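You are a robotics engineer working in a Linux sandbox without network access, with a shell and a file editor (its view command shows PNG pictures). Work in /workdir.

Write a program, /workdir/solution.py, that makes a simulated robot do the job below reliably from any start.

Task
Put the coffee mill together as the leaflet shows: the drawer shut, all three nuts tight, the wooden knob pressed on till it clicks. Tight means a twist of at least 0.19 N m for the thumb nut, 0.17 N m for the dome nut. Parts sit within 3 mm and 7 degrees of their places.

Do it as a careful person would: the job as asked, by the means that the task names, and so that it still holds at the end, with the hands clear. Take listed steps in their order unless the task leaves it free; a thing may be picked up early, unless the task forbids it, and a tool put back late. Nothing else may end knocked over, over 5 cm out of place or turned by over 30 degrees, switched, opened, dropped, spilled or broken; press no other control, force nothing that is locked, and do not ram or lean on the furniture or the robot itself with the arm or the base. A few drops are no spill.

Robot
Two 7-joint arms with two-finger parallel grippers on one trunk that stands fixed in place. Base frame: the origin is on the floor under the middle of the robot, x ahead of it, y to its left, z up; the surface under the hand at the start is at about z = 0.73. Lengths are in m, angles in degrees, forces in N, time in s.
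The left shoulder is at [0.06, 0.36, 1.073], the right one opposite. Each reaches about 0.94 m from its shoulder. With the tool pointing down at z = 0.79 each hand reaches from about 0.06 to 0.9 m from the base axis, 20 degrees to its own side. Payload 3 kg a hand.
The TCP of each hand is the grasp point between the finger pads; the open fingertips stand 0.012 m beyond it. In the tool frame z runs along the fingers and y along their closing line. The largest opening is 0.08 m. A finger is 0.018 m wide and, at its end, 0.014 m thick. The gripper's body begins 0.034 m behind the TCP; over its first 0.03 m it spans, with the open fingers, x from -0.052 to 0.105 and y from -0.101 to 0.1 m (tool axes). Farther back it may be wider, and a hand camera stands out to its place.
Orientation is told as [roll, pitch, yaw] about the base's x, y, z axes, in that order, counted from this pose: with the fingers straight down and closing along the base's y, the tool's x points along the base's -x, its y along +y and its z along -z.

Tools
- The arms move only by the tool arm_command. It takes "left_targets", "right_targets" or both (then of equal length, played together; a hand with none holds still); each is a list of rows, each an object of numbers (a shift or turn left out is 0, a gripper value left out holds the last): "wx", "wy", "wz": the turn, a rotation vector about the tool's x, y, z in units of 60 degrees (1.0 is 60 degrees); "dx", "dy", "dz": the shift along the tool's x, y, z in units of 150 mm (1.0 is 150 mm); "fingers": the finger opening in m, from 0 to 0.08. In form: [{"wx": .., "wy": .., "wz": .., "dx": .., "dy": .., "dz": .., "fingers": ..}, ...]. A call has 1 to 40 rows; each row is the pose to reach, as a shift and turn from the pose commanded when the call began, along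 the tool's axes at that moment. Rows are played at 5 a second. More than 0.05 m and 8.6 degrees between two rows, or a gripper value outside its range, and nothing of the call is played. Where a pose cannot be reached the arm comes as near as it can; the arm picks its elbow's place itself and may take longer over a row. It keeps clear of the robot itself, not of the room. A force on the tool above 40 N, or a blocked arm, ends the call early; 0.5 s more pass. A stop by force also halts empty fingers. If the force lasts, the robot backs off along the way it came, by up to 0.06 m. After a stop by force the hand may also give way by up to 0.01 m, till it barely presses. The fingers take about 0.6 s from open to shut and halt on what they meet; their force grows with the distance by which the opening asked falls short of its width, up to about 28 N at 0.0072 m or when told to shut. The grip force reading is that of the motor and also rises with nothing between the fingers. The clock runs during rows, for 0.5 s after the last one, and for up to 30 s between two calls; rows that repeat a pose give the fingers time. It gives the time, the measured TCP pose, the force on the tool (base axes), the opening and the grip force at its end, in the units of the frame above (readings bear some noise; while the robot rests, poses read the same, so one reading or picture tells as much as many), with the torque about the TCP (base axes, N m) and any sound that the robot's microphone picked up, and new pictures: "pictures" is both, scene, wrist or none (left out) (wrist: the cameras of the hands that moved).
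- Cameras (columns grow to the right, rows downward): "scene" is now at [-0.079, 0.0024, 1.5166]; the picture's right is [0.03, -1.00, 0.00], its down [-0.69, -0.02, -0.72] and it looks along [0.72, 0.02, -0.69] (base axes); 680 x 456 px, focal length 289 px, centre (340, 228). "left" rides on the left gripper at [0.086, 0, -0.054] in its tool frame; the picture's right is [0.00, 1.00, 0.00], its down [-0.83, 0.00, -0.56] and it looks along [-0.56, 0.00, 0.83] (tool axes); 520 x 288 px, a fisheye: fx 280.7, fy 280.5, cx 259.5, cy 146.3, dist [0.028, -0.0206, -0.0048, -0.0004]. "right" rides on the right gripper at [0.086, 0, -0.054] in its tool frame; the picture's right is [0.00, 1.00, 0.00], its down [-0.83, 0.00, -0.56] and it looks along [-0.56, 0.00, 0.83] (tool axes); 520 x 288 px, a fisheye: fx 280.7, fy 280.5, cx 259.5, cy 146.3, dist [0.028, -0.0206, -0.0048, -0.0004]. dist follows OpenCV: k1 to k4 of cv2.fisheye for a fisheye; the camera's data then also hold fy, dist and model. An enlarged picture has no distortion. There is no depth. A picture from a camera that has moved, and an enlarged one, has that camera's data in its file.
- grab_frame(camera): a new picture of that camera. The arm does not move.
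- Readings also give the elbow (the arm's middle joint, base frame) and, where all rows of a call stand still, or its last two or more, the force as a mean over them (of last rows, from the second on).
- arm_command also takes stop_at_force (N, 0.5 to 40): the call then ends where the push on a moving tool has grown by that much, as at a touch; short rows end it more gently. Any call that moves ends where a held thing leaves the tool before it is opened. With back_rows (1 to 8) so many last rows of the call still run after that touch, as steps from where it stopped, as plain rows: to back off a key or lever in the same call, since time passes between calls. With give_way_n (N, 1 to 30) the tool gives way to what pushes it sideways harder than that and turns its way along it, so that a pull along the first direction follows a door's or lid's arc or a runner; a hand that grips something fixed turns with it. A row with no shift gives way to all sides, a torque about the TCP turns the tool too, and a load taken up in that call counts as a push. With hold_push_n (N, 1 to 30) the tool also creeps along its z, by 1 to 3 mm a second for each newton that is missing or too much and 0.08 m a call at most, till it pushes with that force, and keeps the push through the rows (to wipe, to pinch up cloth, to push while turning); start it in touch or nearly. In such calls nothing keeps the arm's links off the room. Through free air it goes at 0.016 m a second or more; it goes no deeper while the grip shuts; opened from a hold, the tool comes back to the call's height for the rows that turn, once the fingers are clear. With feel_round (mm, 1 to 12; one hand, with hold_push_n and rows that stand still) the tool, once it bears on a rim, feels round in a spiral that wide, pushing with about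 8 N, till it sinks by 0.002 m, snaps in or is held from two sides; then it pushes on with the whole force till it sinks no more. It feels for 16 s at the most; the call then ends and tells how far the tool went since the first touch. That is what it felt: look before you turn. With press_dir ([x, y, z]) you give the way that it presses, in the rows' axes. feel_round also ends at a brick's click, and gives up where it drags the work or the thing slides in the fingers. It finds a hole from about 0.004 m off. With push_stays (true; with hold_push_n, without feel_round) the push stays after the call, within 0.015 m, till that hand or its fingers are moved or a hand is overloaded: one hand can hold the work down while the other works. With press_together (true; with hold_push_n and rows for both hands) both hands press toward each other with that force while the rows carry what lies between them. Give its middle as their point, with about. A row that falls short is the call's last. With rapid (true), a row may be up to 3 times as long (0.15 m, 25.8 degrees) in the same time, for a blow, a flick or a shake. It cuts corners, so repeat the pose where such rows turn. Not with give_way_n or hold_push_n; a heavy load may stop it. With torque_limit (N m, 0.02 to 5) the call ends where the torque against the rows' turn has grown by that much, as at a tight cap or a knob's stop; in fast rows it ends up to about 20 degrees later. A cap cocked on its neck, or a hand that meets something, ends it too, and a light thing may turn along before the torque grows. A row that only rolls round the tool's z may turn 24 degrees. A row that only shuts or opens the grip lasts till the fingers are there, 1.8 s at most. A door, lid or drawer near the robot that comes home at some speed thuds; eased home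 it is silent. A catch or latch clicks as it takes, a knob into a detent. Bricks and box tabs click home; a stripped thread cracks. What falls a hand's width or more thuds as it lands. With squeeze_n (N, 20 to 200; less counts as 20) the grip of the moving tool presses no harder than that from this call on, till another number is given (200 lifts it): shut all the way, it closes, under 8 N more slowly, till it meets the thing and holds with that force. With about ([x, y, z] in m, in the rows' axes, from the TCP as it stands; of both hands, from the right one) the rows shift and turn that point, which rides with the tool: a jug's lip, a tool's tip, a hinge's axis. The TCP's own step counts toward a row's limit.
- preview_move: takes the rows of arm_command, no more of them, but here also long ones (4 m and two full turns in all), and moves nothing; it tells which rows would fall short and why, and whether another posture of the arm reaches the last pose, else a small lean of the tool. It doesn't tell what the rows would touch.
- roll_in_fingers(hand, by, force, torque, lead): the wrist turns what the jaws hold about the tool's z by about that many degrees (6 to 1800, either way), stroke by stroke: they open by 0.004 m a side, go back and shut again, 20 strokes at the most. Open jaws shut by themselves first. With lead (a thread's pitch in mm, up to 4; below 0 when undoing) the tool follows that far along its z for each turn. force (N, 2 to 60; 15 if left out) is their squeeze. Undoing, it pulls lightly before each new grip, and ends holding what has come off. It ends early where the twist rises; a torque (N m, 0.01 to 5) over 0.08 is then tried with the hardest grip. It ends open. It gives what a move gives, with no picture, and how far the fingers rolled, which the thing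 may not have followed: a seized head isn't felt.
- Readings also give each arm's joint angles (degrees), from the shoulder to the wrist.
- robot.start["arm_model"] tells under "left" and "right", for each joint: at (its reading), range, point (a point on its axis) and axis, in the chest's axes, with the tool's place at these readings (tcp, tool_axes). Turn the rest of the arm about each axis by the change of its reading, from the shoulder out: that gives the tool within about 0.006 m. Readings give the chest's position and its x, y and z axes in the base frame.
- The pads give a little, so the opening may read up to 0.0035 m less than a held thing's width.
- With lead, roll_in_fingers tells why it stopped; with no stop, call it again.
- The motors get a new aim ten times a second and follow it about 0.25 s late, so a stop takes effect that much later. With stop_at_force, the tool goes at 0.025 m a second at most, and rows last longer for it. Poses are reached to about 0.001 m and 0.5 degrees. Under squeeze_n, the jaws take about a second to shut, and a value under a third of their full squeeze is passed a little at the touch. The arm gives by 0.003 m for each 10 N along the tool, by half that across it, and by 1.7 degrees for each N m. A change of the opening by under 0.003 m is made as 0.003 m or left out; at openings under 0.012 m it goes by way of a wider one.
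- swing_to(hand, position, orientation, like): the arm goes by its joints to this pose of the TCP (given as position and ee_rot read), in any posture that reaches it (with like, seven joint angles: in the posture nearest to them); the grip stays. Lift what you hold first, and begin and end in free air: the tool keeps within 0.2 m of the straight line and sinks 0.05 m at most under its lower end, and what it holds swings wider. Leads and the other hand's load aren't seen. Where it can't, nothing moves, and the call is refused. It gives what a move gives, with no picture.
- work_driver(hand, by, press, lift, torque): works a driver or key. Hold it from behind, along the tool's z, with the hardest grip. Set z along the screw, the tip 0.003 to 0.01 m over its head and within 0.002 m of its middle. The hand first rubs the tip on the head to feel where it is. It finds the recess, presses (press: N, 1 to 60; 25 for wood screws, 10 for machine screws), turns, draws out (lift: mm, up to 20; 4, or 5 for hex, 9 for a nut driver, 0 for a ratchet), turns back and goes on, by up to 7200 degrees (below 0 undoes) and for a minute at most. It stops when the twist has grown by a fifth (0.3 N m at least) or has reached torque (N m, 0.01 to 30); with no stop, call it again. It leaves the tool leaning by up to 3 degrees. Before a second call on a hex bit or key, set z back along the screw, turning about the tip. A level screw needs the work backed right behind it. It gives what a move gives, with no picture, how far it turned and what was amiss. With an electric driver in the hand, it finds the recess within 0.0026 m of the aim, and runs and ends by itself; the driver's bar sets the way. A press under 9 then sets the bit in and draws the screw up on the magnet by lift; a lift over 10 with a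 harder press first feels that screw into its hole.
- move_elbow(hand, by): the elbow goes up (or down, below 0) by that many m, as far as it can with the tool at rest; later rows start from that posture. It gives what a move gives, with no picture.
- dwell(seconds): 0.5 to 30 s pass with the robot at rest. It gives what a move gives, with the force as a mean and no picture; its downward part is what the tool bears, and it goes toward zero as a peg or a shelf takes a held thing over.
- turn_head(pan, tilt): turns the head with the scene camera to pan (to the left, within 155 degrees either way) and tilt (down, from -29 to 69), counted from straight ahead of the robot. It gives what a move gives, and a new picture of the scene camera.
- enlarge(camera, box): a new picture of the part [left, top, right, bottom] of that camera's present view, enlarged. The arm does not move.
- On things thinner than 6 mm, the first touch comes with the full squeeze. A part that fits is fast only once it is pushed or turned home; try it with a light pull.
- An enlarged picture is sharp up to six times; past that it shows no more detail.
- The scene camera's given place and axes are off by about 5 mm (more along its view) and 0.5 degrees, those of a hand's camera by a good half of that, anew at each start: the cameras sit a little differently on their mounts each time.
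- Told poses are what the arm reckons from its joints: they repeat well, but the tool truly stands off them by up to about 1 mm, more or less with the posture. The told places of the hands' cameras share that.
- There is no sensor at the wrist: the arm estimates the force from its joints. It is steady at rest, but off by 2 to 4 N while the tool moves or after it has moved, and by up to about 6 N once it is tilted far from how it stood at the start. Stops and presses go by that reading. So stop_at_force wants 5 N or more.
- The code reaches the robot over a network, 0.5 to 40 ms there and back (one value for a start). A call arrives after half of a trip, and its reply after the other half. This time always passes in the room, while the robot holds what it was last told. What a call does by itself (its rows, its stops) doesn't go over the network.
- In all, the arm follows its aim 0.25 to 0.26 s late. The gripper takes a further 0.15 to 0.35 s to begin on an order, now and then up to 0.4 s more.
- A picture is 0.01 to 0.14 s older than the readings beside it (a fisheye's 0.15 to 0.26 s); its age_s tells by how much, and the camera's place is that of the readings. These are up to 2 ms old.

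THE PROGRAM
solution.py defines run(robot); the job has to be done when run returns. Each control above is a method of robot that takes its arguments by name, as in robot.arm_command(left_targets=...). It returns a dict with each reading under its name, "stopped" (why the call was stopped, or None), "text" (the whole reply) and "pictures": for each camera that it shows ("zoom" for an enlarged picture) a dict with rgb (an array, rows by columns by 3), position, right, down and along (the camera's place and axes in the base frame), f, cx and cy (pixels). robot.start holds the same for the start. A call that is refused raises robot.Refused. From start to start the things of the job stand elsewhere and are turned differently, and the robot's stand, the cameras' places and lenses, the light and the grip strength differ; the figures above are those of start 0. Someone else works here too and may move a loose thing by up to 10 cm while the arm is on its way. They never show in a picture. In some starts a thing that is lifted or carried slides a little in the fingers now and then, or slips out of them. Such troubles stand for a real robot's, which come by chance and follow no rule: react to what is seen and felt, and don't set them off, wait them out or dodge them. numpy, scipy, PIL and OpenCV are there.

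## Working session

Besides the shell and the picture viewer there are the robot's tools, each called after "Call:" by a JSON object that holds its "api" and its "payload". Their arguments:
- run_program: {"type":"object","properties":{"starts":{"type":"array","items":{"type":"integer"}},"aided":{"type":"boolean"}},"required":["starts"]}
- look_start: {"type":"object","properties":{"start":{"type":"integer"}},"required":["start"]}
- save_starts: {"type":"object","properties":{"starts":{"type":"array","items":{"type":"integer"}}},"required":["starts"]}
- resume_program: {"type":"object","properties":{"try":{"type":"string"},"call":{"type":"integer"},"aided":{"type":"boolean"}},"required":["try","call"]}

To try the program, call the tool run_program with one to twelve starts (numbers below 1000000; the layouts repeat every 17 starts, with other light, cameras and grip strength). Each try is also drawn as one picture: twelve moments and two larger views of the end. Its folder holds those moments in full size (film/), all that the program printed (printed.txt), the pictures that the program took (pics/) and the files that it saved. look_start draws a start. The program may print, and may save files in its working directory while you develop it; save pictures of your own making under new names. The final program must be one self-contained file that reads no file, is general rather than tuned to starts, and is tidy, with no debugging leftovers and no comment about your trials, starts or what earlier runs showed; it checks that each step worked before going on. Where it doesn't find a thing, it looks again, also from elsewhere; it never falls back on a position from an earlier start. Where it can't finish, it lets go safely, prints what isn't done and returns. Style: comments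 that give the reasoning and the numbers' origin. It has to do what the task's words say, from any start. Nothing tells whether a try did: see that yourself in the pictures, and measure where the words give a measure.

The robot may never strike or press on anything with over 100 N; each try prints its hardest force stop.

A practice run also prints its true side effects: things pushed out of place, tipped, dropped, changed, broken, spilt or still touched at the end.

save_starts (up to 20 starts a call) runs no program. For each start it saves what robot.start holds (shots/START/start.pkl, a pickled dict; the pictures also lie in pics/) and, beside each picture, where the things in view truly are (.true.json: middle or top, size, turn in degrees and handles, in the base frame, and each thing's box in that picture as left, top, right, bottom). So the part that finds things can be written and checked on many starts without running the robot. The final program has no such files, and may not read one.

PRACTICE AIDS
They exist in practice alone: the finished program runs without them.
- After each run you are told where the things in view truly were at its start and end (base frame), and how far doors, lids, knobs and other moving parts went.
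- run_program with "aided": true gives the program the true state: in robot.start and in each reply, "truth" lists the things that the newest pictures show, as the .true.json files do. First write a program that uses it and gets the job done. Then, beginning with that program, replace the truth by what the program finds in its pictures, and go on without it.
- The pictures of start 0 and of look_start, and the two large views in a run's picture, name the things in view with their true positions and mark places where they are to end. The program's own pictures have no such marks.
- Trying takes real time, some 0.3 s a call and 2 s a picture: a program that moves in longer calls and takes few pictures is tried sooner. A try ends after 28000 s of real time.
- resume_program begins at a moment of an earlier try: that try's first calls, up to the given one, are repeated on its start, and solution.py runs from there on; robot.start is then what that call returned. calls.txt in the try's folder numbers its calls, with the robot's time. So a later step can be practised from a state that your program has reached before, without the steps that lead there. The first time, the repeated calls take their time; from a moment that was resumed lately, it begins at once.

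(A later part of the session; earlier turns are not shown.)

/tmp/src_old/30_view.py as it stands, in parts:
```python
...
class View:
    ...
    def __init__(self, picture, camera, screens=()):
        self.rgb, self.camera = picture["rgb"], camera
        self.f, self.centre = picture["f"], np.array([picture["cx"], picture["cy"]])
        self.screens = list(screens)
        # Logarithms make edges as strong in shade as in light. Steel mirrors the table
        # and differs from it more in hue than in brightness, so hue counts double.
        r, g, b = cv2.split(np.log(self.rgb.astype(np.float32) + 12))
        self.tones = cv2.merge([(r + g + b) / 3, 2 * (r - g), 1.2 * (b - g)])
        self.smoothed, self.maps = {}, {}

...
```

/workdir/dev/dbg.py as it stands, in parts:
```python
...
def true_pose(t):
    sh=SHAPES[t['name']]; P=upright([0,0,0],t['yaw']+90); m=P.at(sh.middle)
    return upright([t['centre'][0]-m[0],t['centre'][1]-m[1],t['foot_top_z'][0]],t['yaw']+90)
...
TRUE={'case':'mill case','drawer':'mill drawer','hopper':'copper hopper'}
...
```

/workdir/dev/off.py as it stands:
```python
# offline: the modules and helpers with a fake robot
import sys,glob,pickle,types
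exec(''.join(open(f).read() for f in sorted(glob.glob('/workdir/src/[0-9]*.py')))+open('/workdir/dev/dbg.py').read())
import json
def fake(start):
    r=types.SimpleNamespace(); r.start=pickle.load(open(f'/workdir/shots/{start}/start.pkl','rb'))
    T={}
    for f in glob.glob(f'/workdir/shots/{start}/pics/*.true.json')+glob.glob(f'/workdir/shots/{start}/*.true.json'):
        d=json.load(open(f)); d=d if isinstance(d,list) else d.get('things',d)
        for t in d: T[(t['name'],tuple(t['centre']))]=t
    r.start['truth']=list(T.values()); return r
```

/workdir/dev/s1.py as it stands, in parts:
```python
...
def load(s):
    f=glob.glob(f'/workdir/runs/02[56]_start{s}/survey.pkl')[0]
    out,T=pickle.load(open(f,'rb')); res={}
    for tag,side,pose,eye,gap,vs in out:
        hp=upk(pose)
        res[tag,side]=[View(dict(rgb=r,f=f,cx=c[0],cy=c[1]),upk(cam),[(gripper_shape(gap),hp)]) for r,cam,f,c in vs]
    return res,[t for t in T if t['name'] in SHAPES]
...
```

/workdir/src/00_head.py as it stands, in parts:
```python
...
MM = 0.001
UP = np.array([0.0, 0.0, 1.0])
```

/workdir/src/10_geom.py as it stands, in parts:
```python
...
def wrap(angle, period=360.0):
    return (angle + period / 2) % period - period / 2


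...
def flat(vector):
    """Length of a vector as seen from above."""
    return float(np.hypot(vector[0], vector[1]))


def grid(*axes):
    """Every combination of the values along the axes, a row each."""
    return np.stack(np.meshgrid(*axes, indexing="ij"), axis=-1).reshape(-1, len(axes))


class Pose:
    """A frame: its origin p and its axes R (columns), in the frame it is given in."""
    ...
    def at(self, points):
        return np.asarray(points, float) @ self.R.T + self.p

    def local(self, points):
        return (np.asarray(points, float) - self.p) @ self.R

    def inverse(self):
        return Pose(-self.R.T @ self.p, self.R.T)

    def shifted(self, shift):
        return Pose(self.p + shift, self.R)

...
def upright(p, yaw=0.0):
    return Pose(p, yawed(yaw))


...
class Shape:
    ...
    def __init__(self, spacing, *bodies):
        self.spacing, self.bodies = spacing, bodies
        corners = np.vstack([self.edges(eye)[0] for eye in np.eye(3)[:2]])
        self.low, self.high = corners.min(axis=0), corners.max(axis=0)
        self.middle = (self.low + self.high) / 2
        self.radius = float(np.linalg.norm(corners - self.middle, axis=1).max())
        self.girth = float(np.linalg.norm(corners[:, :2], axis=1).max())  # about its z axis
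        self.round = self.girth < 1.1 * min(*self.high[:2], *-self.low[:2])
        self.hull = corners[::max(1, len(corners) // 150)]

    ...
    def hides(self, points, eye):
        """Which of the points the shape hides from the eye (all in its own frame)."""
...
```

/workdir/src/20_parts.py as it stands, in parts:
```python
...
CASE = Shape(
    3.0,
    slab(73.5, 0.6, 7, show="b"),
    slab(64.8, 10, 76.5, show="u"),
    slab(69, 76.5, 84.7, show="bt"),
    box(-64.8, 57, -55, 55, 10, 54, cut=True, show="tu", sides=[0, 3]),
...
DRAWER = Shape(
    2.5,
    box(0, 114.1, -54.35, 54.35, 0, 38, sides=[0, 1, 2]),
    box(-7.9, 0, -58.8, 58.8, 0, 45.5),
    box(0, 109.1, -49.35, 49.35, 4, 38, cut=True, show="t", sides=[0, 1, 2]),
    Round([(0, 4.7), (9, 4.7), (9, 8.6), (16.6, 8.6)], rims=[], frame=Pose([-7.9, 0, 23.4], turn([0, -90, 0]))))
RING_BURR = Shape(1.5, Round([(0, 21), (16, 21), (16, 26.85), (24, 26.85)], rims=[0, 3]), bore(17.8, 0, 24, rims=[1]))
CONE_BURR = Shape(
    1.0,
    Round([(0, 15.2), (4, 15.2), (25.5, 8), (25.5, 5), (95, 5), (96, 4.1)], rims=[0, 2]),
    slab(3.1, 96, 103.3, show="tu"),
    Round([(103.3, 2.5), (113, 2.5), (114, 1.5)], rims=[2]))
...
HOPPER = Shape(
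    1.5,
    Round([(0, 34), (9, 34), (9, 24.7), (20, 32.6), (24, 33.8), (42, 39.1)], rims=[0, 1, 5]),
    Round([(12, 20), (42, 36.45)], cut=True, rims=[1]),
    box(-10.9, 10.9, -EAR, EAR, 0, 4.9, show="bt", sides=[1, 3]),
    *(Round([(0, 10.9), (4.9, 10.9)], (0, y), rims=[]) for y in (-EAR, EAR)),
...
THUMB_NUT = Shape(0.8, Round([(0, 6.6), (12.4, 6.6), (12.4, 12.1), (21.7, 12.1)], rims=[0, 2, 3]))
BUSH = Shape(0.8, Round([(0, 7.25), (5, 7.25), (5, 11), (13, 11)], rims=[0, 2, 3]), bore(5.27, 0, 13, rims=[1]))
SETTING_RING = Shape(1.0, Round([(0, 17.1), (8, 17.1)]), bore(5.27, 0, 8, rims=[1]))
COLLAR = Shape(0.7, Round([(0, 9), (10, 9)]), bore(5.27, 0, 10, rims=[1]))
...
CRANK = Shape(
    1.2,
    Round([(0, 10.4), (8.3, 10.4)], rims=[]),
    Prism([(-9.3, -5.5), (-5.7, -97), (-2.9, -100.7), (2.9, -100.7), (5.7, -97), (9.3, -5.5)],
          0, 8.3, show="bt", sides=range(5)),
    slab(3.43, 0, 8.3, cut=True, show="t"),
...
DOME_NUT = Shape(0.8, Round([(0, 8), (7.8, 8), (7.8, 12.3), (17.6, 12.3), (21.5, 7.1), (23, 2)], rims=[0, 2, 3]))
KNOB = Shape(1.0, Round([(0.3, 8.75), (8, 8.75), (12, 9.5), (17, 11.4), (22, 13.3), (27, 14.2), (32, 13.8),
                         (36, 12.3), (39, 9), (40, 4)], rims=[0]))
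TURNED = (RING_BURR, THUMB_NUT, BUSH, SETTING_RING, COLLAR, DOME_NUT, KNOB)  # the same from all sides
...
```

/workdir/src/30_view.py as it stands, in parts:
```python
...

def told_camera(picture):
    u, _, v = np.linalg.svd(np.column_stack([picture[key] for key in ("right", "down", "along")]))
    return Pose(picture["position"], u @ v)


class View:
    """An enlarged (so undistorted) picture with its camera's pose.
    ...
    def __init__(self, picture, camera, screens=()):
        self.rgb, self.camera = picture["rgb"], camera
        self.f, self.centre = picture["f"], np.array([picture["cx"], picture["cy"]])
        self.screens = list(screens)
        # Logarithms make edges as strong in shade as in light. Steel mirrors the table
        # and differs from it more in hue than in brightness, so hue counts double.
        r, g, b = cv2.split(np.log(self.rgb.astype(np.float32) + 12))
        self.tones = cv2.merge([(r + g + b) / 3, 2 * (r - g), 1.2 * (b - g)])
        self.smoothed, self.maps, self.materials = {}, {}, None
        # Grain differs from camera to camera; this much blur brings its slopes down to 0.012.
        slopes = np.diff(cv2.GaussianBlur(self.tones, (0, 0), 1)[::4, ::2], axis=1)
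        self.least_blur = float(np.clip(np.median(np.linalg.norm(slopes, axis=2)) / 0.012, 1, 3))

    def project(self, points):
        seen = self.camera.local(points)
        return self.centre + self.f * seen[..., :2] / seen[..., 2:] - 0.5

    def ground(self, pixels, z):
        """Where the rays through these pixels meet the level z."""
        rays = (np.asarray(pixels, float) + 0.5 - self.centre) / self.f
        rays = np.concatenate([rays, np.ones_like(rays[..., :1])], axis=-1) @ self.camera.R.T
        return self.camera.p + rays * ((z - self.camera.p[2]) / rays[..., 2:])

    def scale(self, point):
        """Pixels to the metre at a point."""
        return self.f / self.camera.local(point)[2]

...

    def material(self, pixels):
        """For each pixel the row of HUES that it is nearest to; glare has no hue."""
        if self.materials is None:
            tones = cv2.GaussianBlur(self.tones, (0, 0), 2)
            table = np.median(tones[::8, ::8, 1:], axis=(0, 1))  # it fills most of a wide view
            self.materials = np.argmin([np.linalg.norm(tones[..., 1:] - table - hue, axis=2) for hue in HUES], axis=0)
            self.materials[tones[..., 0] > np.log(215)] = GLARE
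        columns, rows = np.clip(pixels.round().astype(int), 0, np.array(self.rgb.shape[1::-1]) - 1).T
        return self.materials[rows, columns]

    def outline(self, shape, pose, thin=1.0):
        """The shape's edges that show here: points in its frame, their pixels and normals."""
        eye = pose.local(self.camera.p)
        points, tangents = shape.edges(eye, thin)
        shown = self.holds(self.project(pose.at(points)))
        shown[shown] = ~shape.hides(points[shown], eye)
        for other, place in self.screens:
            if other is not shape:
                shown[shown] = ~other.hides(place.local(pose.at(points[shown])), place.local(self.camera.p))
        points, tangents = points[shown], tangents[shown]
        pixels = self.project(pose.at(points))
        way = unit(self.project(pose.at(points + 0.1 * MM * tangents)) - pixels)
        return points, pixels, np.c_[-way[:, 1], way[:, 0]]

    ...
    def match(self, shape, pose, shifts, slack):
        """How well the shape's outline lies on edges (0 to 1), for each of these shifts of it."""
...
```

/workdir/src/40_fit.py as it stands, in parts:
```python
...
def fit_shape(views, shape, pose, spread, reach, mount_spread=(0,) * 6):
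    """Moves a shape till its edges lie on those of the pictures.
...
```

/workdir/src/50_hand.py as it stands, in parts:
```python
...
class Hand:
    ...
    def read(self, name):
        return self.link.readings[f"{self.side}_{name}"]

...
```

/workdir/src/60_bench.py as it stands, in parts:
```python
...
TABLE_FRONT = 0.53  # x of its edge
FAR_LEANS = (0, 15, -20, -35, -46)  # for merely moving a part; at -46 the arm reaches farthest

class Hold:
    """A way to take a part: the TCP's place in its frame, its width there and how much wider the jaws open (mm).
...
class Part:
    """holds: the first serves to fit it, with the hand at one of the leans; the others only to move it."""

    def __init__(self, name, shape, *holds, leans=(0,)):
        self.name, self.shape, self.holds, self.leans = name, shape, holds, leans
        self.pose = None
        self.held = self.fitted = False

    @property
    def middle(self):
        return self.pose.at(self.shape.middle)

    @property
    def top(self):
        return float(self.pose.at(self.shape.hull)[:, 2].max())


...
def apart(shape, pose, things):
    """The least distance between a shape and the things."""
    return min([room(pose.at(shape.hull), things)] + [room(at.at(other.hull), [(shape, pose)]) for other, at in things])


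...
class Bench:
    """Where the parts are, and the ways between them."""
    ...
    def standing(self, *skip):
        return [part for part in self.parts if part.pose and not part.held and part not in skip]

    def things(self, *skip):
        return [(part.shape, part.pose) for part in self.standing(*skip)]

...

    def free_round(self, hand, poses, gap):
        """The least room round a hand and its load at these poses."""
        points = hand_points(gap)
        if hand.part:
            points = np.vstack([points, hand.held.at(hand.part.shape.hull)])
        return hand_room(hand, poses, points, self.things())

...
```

```bash
cd /workdir; cat > src/45_find.py <<'E'


# ------------------------------------------------------------- finding things

TABLE = 0.73
# Hues (red and blue against green, as in View.tones), counted from the table's.
HUES = np.array([(0, 0), (0.13, 0.15), (0.75, -0.2), (0.3, -0.5)])
PLAIN, STEEL, WOOD, BRASS, GLARE = range(5)  # copper counts as wood


def in_sight(view, points, things):
    """Which of the points are neither in nor behind one of the things."""
    free = np.ones(len(points), bool)
    for shape, pose in things:
        free[free] = ~shape.hides(pose.local(points[free]), pose.local(view.camera.p))
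    return free


class Plan(View):
    """Views from one place, joined into one that looks straight down on the table from corner low to high."""

    def __init__(self, tiles, low, high, step=0.5 * MM):
        self.low, self.high, self.source, self.gripper = low, high, tiles[0].camera, tiles[0].screens
        low, high = low - (0.02, 0.1), high + (0.05, 0.1)  # tall things lean out of the area
        eye = self.source.p
        camera, f = Pose(eye, [[0, -1, 0], [-1, 0, 0], [0, 0, -1]]), (eye[2] - TABLE) / step
        size, centre = np.round((high - low)[::-1] / step).astype(int).tolist(), (high - eye[:2])[::-1] / step

        def lens(f, centre):
            return np.array([[f, 0, centre[0] - 0.5], [0, f, centre[1] - 0.5], [0, 0, 1]])

        total = weight = 0
        for tile in tiles:
            warp = lens(f, centre) @ camera.R.T @ tile.camera.R @ np.linalg.inv(lens(tile.f, tile.centre))
            inward = [np.minimum(np.arange(n), np.arange(n)[::-1]) for n in tile.rgb.shape[:2]]
            share = cv2.warpPerspective(np.minimum.outer(*inward).astype(np.float32) ** 2, warp, size)[..., None]
            total, weight = total + share * cv2.warpPerspective(tile.rgb, warp, size), weight + share
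        rgb, seen = total / np.maximum(weight, 1), weight[..., 0] > 1
        rgb[~seen] = np.median(rgb[seen], axis=0)
        super().__init__({"rgb": rgb.astype(np.uint8), "f": f, "cx": centre[0], "cy": centre[1]}, camera, self.gripper)
        self.least_blur = max(tile.least_blur for tile in tiles)
        # The table fills most of the view. Lamps of different colour tint it, so its hue is taken patch by patch.
        tones = cv2.GaussianBlur(self.tones, (0, 0), 2)
        hues = tones[..., 1:] - np.median(tones[seen][::50, 1:], axis=0)
        bare = (np.linalg.norm(hues[::10, ::10], axis=2, keepdims=True) < 0.15).astype(np.float32)
        sums = cv2.GaussianBlur(np.dstack([hues[::10, ::10] * bare, bare]), (0, 0), 6)
        hues -= cv2.resize(sums[..., :2] / (sums[..., 2:] + 0.01), size)
        self.materials = np.argmin([np.linalg.norm(hues - hue.astype(np.float32), axis=2) for hue in HUES], axis=0)
        self.materials[tones[..., 0] > np.log(215)] = GLARE

    def remount(self, mount):
        """Takes a correction of the camera's place on the hand into account."""
        self.camera = self.source @ mount @ self.source.inverse() @ self.camera
        self.source = self.source @ mount

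    def material(self, pixels):
        columns, rows = np.clip(pixels.round().astype(int), 0, np.array(self.rgb.shape[1::-1]) - 1).T
        return self.materials[rows, columns]

    def shows(self, shape, pose):
        """Whether most of a shape would be in view at this pose."""
        middle = pose.at(shape.middle)[:2]
        return ((self.low < middle) & (middle < self.high)).all() and \
            in_sight(self, pose.at(shape.hull[::4]), self.screens).mean() > 0.55

    def hue_merit(self, shape, pose, material):
        """From 0 to 1: whether the material's hue lies within the outline, and the table's round it."""
        corners = self.project(pose.at(shape.hull))
        margin = 8 * MM * self.scale(pose.p)
        pixels = grid(*np.linspace(corners.min(axis=0) - margin, corners.max(axis=0) + margin, 22).T)
        pixels = pixels[in_sight(self, self.ground(pixels, TABLE - MM), self.screens) & (self.material(pixels) != GLARE)]
        seen, around = self.material(pixels), in_sight(self, self.ground(pixels, TABLE - MM), [(shape, pose)])
        if around.all() or not around.any():
            return 0.0
        # Bright steel mirrors the table: the cone burr all over, the other parts in their sides.
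        alike = np.isin(seen[~around], [PLAIN, STEEL] if material == PLAIN else material).mean()
        return min(1, 0.3 + 1.4 * alike) * min(1, 0.3 + 2 * np.mean(seen[around] == PLAIN))

    def rate(self, shape, pose, material, reach):
        """Fits a shape near a pose on the table: (merit from 0 to 1, pose)."""
        spin = 0 if shape in TURNED else 3
        # The camera's height may be 4 mm off, which shows as a height of the thing.
        fit = fit_shape([self], shape, pose, (reach, reach, 2, 0, 0, spin), reach)
        fit = fit_shape([self], shape, fit.pose, (2, 2, 3, 0, 0, spin), 1)
        pose = upright(self.ground(self.project(fit.pose.p), TABLE), fit.pose.yaw)
        return fit.support[0] * self.hue_merit(shape, pose, material) * self.shows(shape, pose), pose

    def peaks(self, shape, material, slack):
        """Poses on the table at which a shape's outline lies on edges, as (score, pose)."""
        places = grid(*(np.arange(a, b, 1.4 * slack) for a, b in zip(self.low, self.high)), [TABLE + shape.middle[2]])
        # Only where there is something: of the right hue, or, for steel, of any but the table's.
        probes = 0.5 * min(*(shape.high - shape.middle)[:2]) * np.array([(1, 0, 0), (0, 1, 0), (-1, 0, 0), (0, -1, 0)])
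        if material != PLAIN:
            hues = [self.material(self.project(places + probe)) for probe in (*probes, *probes * 1.6)]
            places = places[np.isin(hues, [material] + [GLARE] * shape.round).any(axis=0)]
        places, found = places[in_sight(self, places, self.screens)], []
        # The case is much the same from all sides; its front is the one that faces the robot.
        yaws = [0] if shape.round else np.arange(-45, 45, 5) if shape is CASE else np.arange(0, 360, 5)
        while len(places):  # a shape shows about the same edges over 0.15 m
            near = (abs(places - places[0]) < [0.15, 0.1, 1]).all(axis=1)
            middle = places[near].mean(axis=0)
            shifts, places = places[near] - middle, places[~near]
            for yaw in yaws if len(shifts) > 8 else ():
                pose = upright(middle, yaw) @ Pose(-shape.middle)
                scores = self.match(shape, pose, shifts, slack)
                for _ in range(3 if shape.round else 1):
                    best = shifts[scores.argmax()]
                    found.append((scores.max(), pose.shifted(best)))
                    scores = scores * (np.linalg.norm(shifts - best, axis=1) > shape.girth)
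        return sorted(found, key=lambda row: -row[0])

    def seek(self, shape, material):
        """The likeliest poses of a shape that stands on the table, as (merit, pose)."""
        slack = 1.2 * MM if shape.round else shape.radius / 20
        starts = self.peaks(shape, material, slack)[:12]
        starts.sort(key=lambda row: -row[0] * self.hue_merit(shape, row[1], material))
        return [self.rate(shape, pose, material, 1.5 * slack / MM) for _, pose in starts[:4]]
E
python3 - <<'E'
s=open('/workdir/src/30_view.py').read()
a=s.index("    def material"); b=s.index("    def outline(self")
s=s[:a]+s[b:]
a=s.index("# Hues"); b=s.index("def told_camera")
s=s[:a]+s[b:]
s=s.replace("self.smoothed, self.maps, self.materials = {}, {}, None","self.smoothed, self.maps = {}, {}")
open('/workdir/src/30_view.py','w').write(s)
s=open('/workdir/src/60_bench.py').read()
s=s.replace('''    def __init__(self, name, shape, *holds, leans=(0,)):
        self.name, self.shape, self.holds, self.leans = name, shape, holds, leans''','''    def __init__(self, name, shape, material, *holds, leans=(0,)):
        self.name, self.shape, self.material, self.holds, self.leans = name, shape, material, holds, leans''')
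for sh,m in dict(CASE='WOOD',DRAWER='WOOD',RING_BURR='STEEL',CONE_BURR='PLAIN',HOPPER='WOOD',THUMB_NUT='BRASS',BUSH='BRASS',SETTING_RING='STEEL',COLLAR='STEEL',CRANK='STEEL',DOME_NUT='STEEL',KNOB='WOOD').items():
    assert f'", {sh}, Hold' in s
    s=s.replace(f'", {sh}, Hold',f'", {sh}, {m}, Hold')
s=s.replace('''    def free_round(self''','''    def identify(self, plans):
        """Gives the parts that have no pose the one that the plans show, the large parts first."""
        missing = [part for part in self.parts if not part.pose]
        groups = [[part] for part in missing if not part.shape.round] + [[part for part in missing if part.shape.round]]
        for group in groups:
            sightings = []
            for plan in plans:
                plan.screens = plan.gripper + self.things()
                for shape, material in dict.fromkeys((part.shape, part.material) for part in group):
                    sightings += [(merit, shape, pose, plan) for merit, pose in plan.seek(shape, material)]
                if len(group) == 1 and any(row[0] > 0.8 for row in sightings):
                    break

            def votes(sighting):  # small parts can pass for one another in one view, but not in two
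                _, shape, pose, _ = sighting
                same = [row for row in sightings if row[1] is shape and flat(row[2].p - pose.p) < 14 * MM]
                return sighting[0] + shape.round * sum(
                    max([0] + [row[0] for row in same if row[3] is plan]) for plan in plans if plan is not sighting[3])

            for merit, shape, pose, _ in sorted(sightings, key=lambda row: (-round(votes(row), 3), -row[0])):
                for part in group:
                    if merit > FOUND and part.shape is shape and not part.pose and apart(shape, pose, self.things()) > 0:
                        part.pose = pose

    def confirm(self, plans, reach):
        """Fits the loose parts to the plans anew; those that are no longer there lose their pose."""
        for part in self.standing():
            if not part.fitted:
                for plan in plans:
                    plan.screens = plan.gripper + self.things(part)
                rated = [plan.rate(part.shape, part.pose, part.material, reach)
                         for plan in plans if plan.shows(part.shape, part.pose)]
                if rated:
                    merit, pose = max(rated, key=lambda row: row[0])
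                    part.pose = pose if merit > FOUND else None

    def free_round(self''')
s=s.replace("FAR_LEANS =","FOUND = 0.5  # merit from which a part counts as seen in a plan\nFAR_LEANS =")
open('/workdir/src/60_bench.py','w').write(s)
E
cat > dev/s3.py <<'E'
__name__='x'; exec(open('/workdir/dev/s1.py').read()); VERB[0]=0
for s in map(int,sys.argv[1:]):
    res,T=load(s); t0=time.process_time()
    plans=[Plan(res[tag,side],*np.array(((.53,-.03),(.97,.43)) if side=='left' else ((.53,-.43),(.97,.03)))) for tag in 'AB' for side in ('right','left')]
    B=Bench(); B.identify(plans); t1=time.process_time(); row=[]
    for p in B.parts:
        if not p.pose: row.append(p.name+' MISSING'); continue
        tr=min((true_pose(t) for t in T if t['name']==TRUE.get(p.name,p.name)),key=lambda P:flat(P.p-p.pose.p))
        e=flat(tr.p-p.pose.p)*1000; dy=0 if p.shape.round else wrap(tr.yaw-p.pose.yaw,180 if p.shape is HOPPER else 360)
        for pl in plans: pl.screens=pl.gripper+B.things(p)
        m=[round(pl.rate(p.shape,p.pose,p.material,7)[0],2) for pl in plans if pl.shows(p.shape,p.pose)]
        if e>7 or abs(dy)>2 or max(m+[0])<.7: row.append(f'{p.name} e{e:.0f} y{dy:.0f} {np.array(m).tolist()}')
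    print(s,f'{t1-t0:.0f}s',row,flush=True)
E
export OMP_NUM_THREADS=1 OPENBLAS_NUM_THREADS=1; (timeout 560 python3 dev/s3.py 0 1 2 3 14 4 5 6 7 > /tmp/a.txt 2>&1 & timeout 560 python3 dev/s3.py 15 12 9 10 16 8 11 13 >/tmp/b.txt 2>&1; wait); cat /tmp/a.txt /tmp/b.txt | cut -c1-300
```

```text
Traceback (most recent call last):
  File "/workdir/dev/s3.py", line 5, in <module>
    B=Bench(); B.identify(plans); t1=time.process_time(); row=[]
               ~~~~~~~~~~^^^^^^^
  File "<string>", line 930, in identify
  File "<string>", line 592, in seek
  File "<string>", line 572, in peaks
TypeError: can't multiply sequence by non-int of type 'numpy.bool'
Traceback (most recent call last):
  File "/workdir/dev/s3.py", line 5, in <module>
    B=Bench(); B.identify(plans); t1=time.process_time(); row=[]
               ~~~~~~~~~~^^^^^^^
  File "<string>", line 930, in identify
  File "<string>", line 592, in seek
  File "<string>", line 572, in peaks
TypeError: can't multiply sequence by non-int of type 'numpy.bool'
```

```bash
cd /workdir; sed -i 's/self.round = self.girth < 1.1 \* min(\*self.high\[:2\], \*-self.low\[:2\])/self.round = bool(self.girth < 1.1 * min(*self.high[:2], *-self.low[:2]))/' src/10_geom.py
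export OMP_NUM_THREADS=1 OPENBLAS_NUM_THREADS=1; (timeout 560 python3 dev/s3.py 0 1 2 3 14 4 5 6 7 > /tmp/a.txt 2>&1 & timeout 560 python3 dev/s3.py 15 12 9 10 16 8 11 13 >/tmp/b.txt 2>&1; wait); cat /tmp/a.txt /tmp/b.txt | cut -c1-300
```

```text
0 73s []
1 78s ['setting ring e1 y0 [0.65, 0.63]', 'crank e3 y-0 [0.64, 0.61]', 'dome nut e3 y0 [0.58, 0.64]']
2 72s []
3 60s []
14 83s ['drawer e5 y-0 [0.64, 0.51]', 'hopper e4 y-0 [0.55, 0.46]', 'setting ring e4 y0 [0.65, 0.6]', 'dome nut e6 y0 [0.54, 0.53]']
4 69s ['hopper e8 y-0 [0.95, 0.86]', 'thumb nut e8 y0 [0.91, 0.87]']
15 75s ['cone burr e1 y0 [0.56, 0.59]', 'dome nut e3 y0 [0.49, 0.49]']
12 69s ['cone burr e5 y0 [0.67, 0.58]', 'dome nut e5 y0 [0.68, 0.52]', 'wooden knob MISSING']
9 78s []
10 68s []
16 71s []
8 96s ['drawer e3 y-1 [0.69, 0.47]', 'dome nut e1 y0 [0.61, 0.56]']
```

View /workdir/pics/a.png

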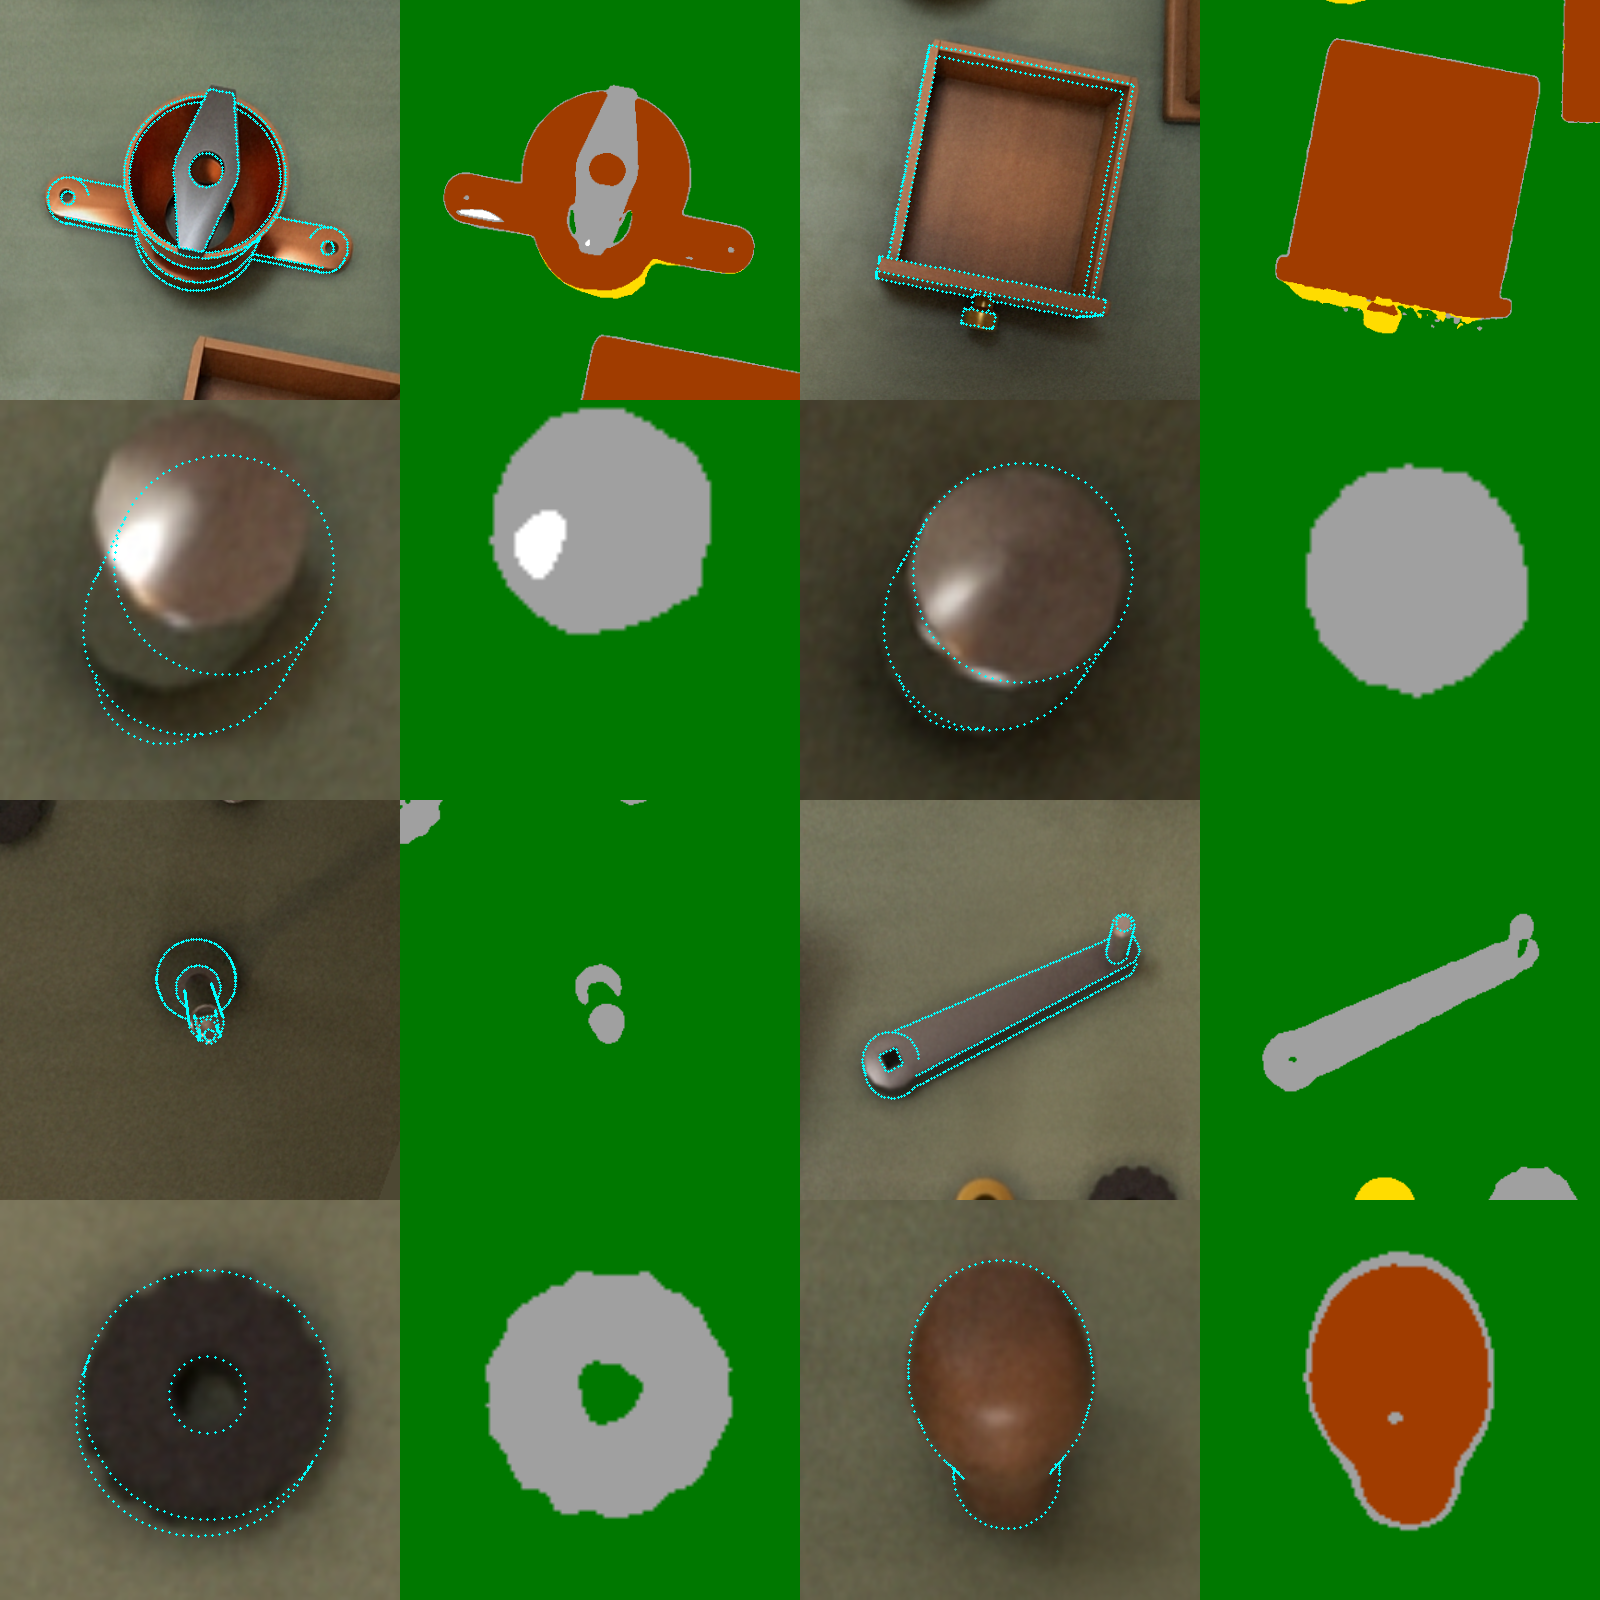

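```bash
cd /workdir; python3 - <<'E'
s=open('/workdir/src/45_find.py').read()
s=s.replace("PLAIN, STEEL, WOOD, BRASS, GLARE = range(5)","PLAIN, STEEL, WOOD, BRASS, GLARE, TAKEN = range(6)")
s=s.replace("self.materials = np.argmin([np.linalg.norm(hues - hue.astype(np.float32), axis=2) for hue in HUES], axis=0)\n        self.materials[tones[..., 0] > np.log(215)] = GLARE",
"self.hues = np.argmin([np.linalg.norm(hues - hue, axis=2) for hue in HUES.astype(np.float32)], axis=0)\n        self.hues[tones[..., 0] > np.log(215)] = GLARE\n        self.materials = self.hues")
a=s.index("    def material(self"); b=s.index("    def shows(")
s=s[:a]+'''    def screen(self, things):
        """Marks what is explained by things already known."""
        self.screens, self.materials = self.gripper + things, self.hues.astype(np.uint8)
        for shape, pose in things:
            outline = cv2.convexHull(self.project(pose.at(shape.hull)).round().astype(np.int32))
            cv2.fillConvexPoly(self.materials, outline, TAKEN)
            cv2.polylines(self.materials, [outline], True, TAKEN, 12)

    def pick(self, image, pixels):
        columns, rows = np.clip(pixels.round().astype(int), 0, np.array(image.shape[::-1]) - 1).T
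        return image[rows, columns]

'''+s[b:]
a=s.index("    def hue_merit(")
s=s[:a]+'''    def hue_merit(self, part, pose):
        """From 0 to 1: whether the part's hue lies within its outline, and the table's round it."""
        corners = self.project(pose.at(part.shape.hull))
        margin = 8 * MM * self.scale(pose.p)
        pixels = grid(*np.linspace(corners.min(axis=0) - margin, corners.max(axis=0) + margin, 24).T)
        seen = self.pick(self.materials, pixels)
        pixels, seen = pixels[seen < GLARE], seen[seen < GLARE]
        around = in_sight(self, self.ground(pixels, TABLE - MM), [(part.shape, pose)])
        if around.all() or not around.any():
            return 0.0
        alike, bare = np.mean(seen[~around] == part.material), np.mean(seen[around] == PLAIN)
        return min(1, 0.2 + alike / part.cover) * min(1, 0.1 + 1.2 * bare)

    def rate(self, part, pose, reach):
        """Fits a part near a pose on the table: (merit from 0 to 1, pose)."""
        spin = 0 if part.shape in TURNED else 3
        # The camera's height is some mm off, which shows as a height of the thing.
        fit = fit_shape([self], part.shape, pose, (reach, reach, 3, 0, 0, spin), reach)
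        fit = fit_shape([self], part.shape, fit.pose, (2, 2, 6, 0, 0, spin), 1)
        pose = upright(self.ground(self.project(fit.pose.p), TABLE), fit.pose.yaw)
        return fit.support[0] * self.hue_merit(part, pose) * self.shows(part.shape, pose), pose

    def peaks(self, part, slack):
        """Poses on the table at which a part's outline lies on edges, as (score, pose)."""
        shape, found = part.shape, []
        places = grid(*(np.arange(a, b, 1.4 * slack) for a, b in zip(self.low, self.high)), [TABLE + shape.middle[2]])
        # Only where enough of its hue lies round its top.
        window = int(min((shape.high - shape.low)[:2]) * self.scale(places[0]))
        alike = (self.materials == part.material) | (self.materials == GLARE)
        density = cv2.blur(alike.astype(np.float32), (window, window))
        top = shape.high[2] - shape.middle[2] if shape.round else 0
        places = places[self.pick(density, self.project(places + UP * top)) > 0.45 * part.cover]
        # The case is much the same from all sides; its front is the one that faces the robot.
        yaws = [0] if shape.round else np.arange(-45, 45, 5) if shape is CASE else np.arange(0, 360, 5)
        screens, self.screens = self.screens, []
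        while len(places):  # a shape shows about the same edges over 0.15 m
            near = (abs(places - places[0]) < [0.15, 0.12, 1]).all(axis=1)
            middle = places[near].mean(axis=0)
            shifts, places = places[near] - middle, places[~near]
            for yaw in yaws:
                pose = upright(middle, yaw) @ Pose(-shape.middle)
                scores = self.match(shape, pose, shifts, slack)
                for _ in range(3 if shape.round else 1):
                    best = shifts[scores.argmax()]
                    found.append((scores.max(), pose.shifted(best)))
                    scores = scores * (np.linalg.norm(shifts - best, axis=1) > 0.6 * shape.girth)
        self.screens = screens
        return sorted(found, key=lambda row: -row[0])

    def seek(self, part):
        """The likeliest poses of a part that stands on the table, as (merit, pose)."""
        slack = 1.2 * MM if part.shape.round else part.shape.radius / 20
        starts = [(score * self.hue_merit(part, pose), pose) for score, pose in self.peaks(part, slack)[:12]]
        starts = sorted((row for row in starts if row[0] > 0.3), key=lambda row: -row[0])
        return [self.rate(part, pose, 1.5 * slack / MM) for _, pose in starts[:4]]
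'''
open('/workdir/src/45_find.py','w').write(s)
s=open('/workdir/src/60_bench.py').read()
s=s.replace('''    def __init__(self, name, shape, material, *holds, leans=(0,)):
        self.name, self.shape, self.material, self.holds, self.leans = name, shape, material, holds, leans''','''    def __init__(self, name, shape, material, *holds, leans=(0,), cover=0.7):
        self.name, self.shape, self.holds, self.leans = name, shape, holds, leans
        self.material, self.cover = material, cover''')
s=s.replace('''the others only to move it."""

    def __init__(self, name, shape, material''','''the others only to move it.

    cover: the share of its picture that has its material's hue (upright steel faces mirror the table).
    """

    def __init__(self, name, shape, material''')
s=s.replace("CONE_BURR, PLAIN, Hold((0, 0, 88), 10))","CONE_BURR, STEEL, Hold((0, 0, 88), 10), cover=0.08)")
s=s.replace("plan.screens = plan.gripper + self.things()","plan.screen(self.things())").replace("plan.screens = plan.gripper + self.things(part)","plan.screen(self.things(part))")
s=s.replace('''                for shape, material in dict.fromkeys((part.shape, part.material) for part in group):
                    sightings += [(merit, shape, pose, plan) for merit, pose in plan.seek(shape, material)]''','''                for shape, part in {part.shape: part for part in group}.items():
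                    sightings += [(merit, shape, pose, plan) for merit, pose in plan.seek(part)]''')
s=s.replace("plan.rate(part.shape, part.pose, part.material, reach)","plan.rate(part, part.pose, reach)")
s=s.replace("any(row[0] > 0.8 for","any(row[0] > 0.75 for")
open('/workdir/src/60_bench.py','w').write(s)
s=open('/workdir/dev/s3.py').read()
s=s.replace("pl.screens=pl.gripper+B.things(p)","pl.screen(B.things(p))").replace("pl.rate(p.shape,p.pose,p.material,7)","pl.rate(p,p.pose,5)").replace("max(m+[0])<.7","max(m+[0])<.62")
open('/workdir/dev/s3.py','w').write(s)
E
export OMP_NUM_THREADS=1 OPENBLAS_NUM_THREADS=1; (timeout 560 python3 dev/s3.py 0 1 2 3 14 4 5 6 7 > /tmp/a.txt 2>&1 & timeout 560 python3 dev/s3.py 15 12 9 10 16 8 11 13 >/tmp/b.txt 2>&1; wait); cat /tmp/a.txt /tmp/b.txt | cut -c1-300
```

```text
0 35s []
1 42s []
2 34s []
3 31s []
14 32s ['hopper e4 y-0 [0.53, 0.45]', 'dome nut e6 y0 [0.52, 0.55]']
4 36s ['hopper e8 y-0 [0.95, 0.88]', 'thumb nut e8 y0 [0.93, 0.88]']
5 50s []
6 39s []
7 38s ['drawer e10 y0 [0.8, 0.64]']
15 42s ['cone burr e1 y0 [0.54, 0.59]', 'dome nut e1 y0 [0.48, 0.5]']
12 38s []
9 31s []
10 40s []
16 37s []
8 32s []
11 36s ['dome nut e1 y0 [0.59, 0.57]']
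13 28s []
```

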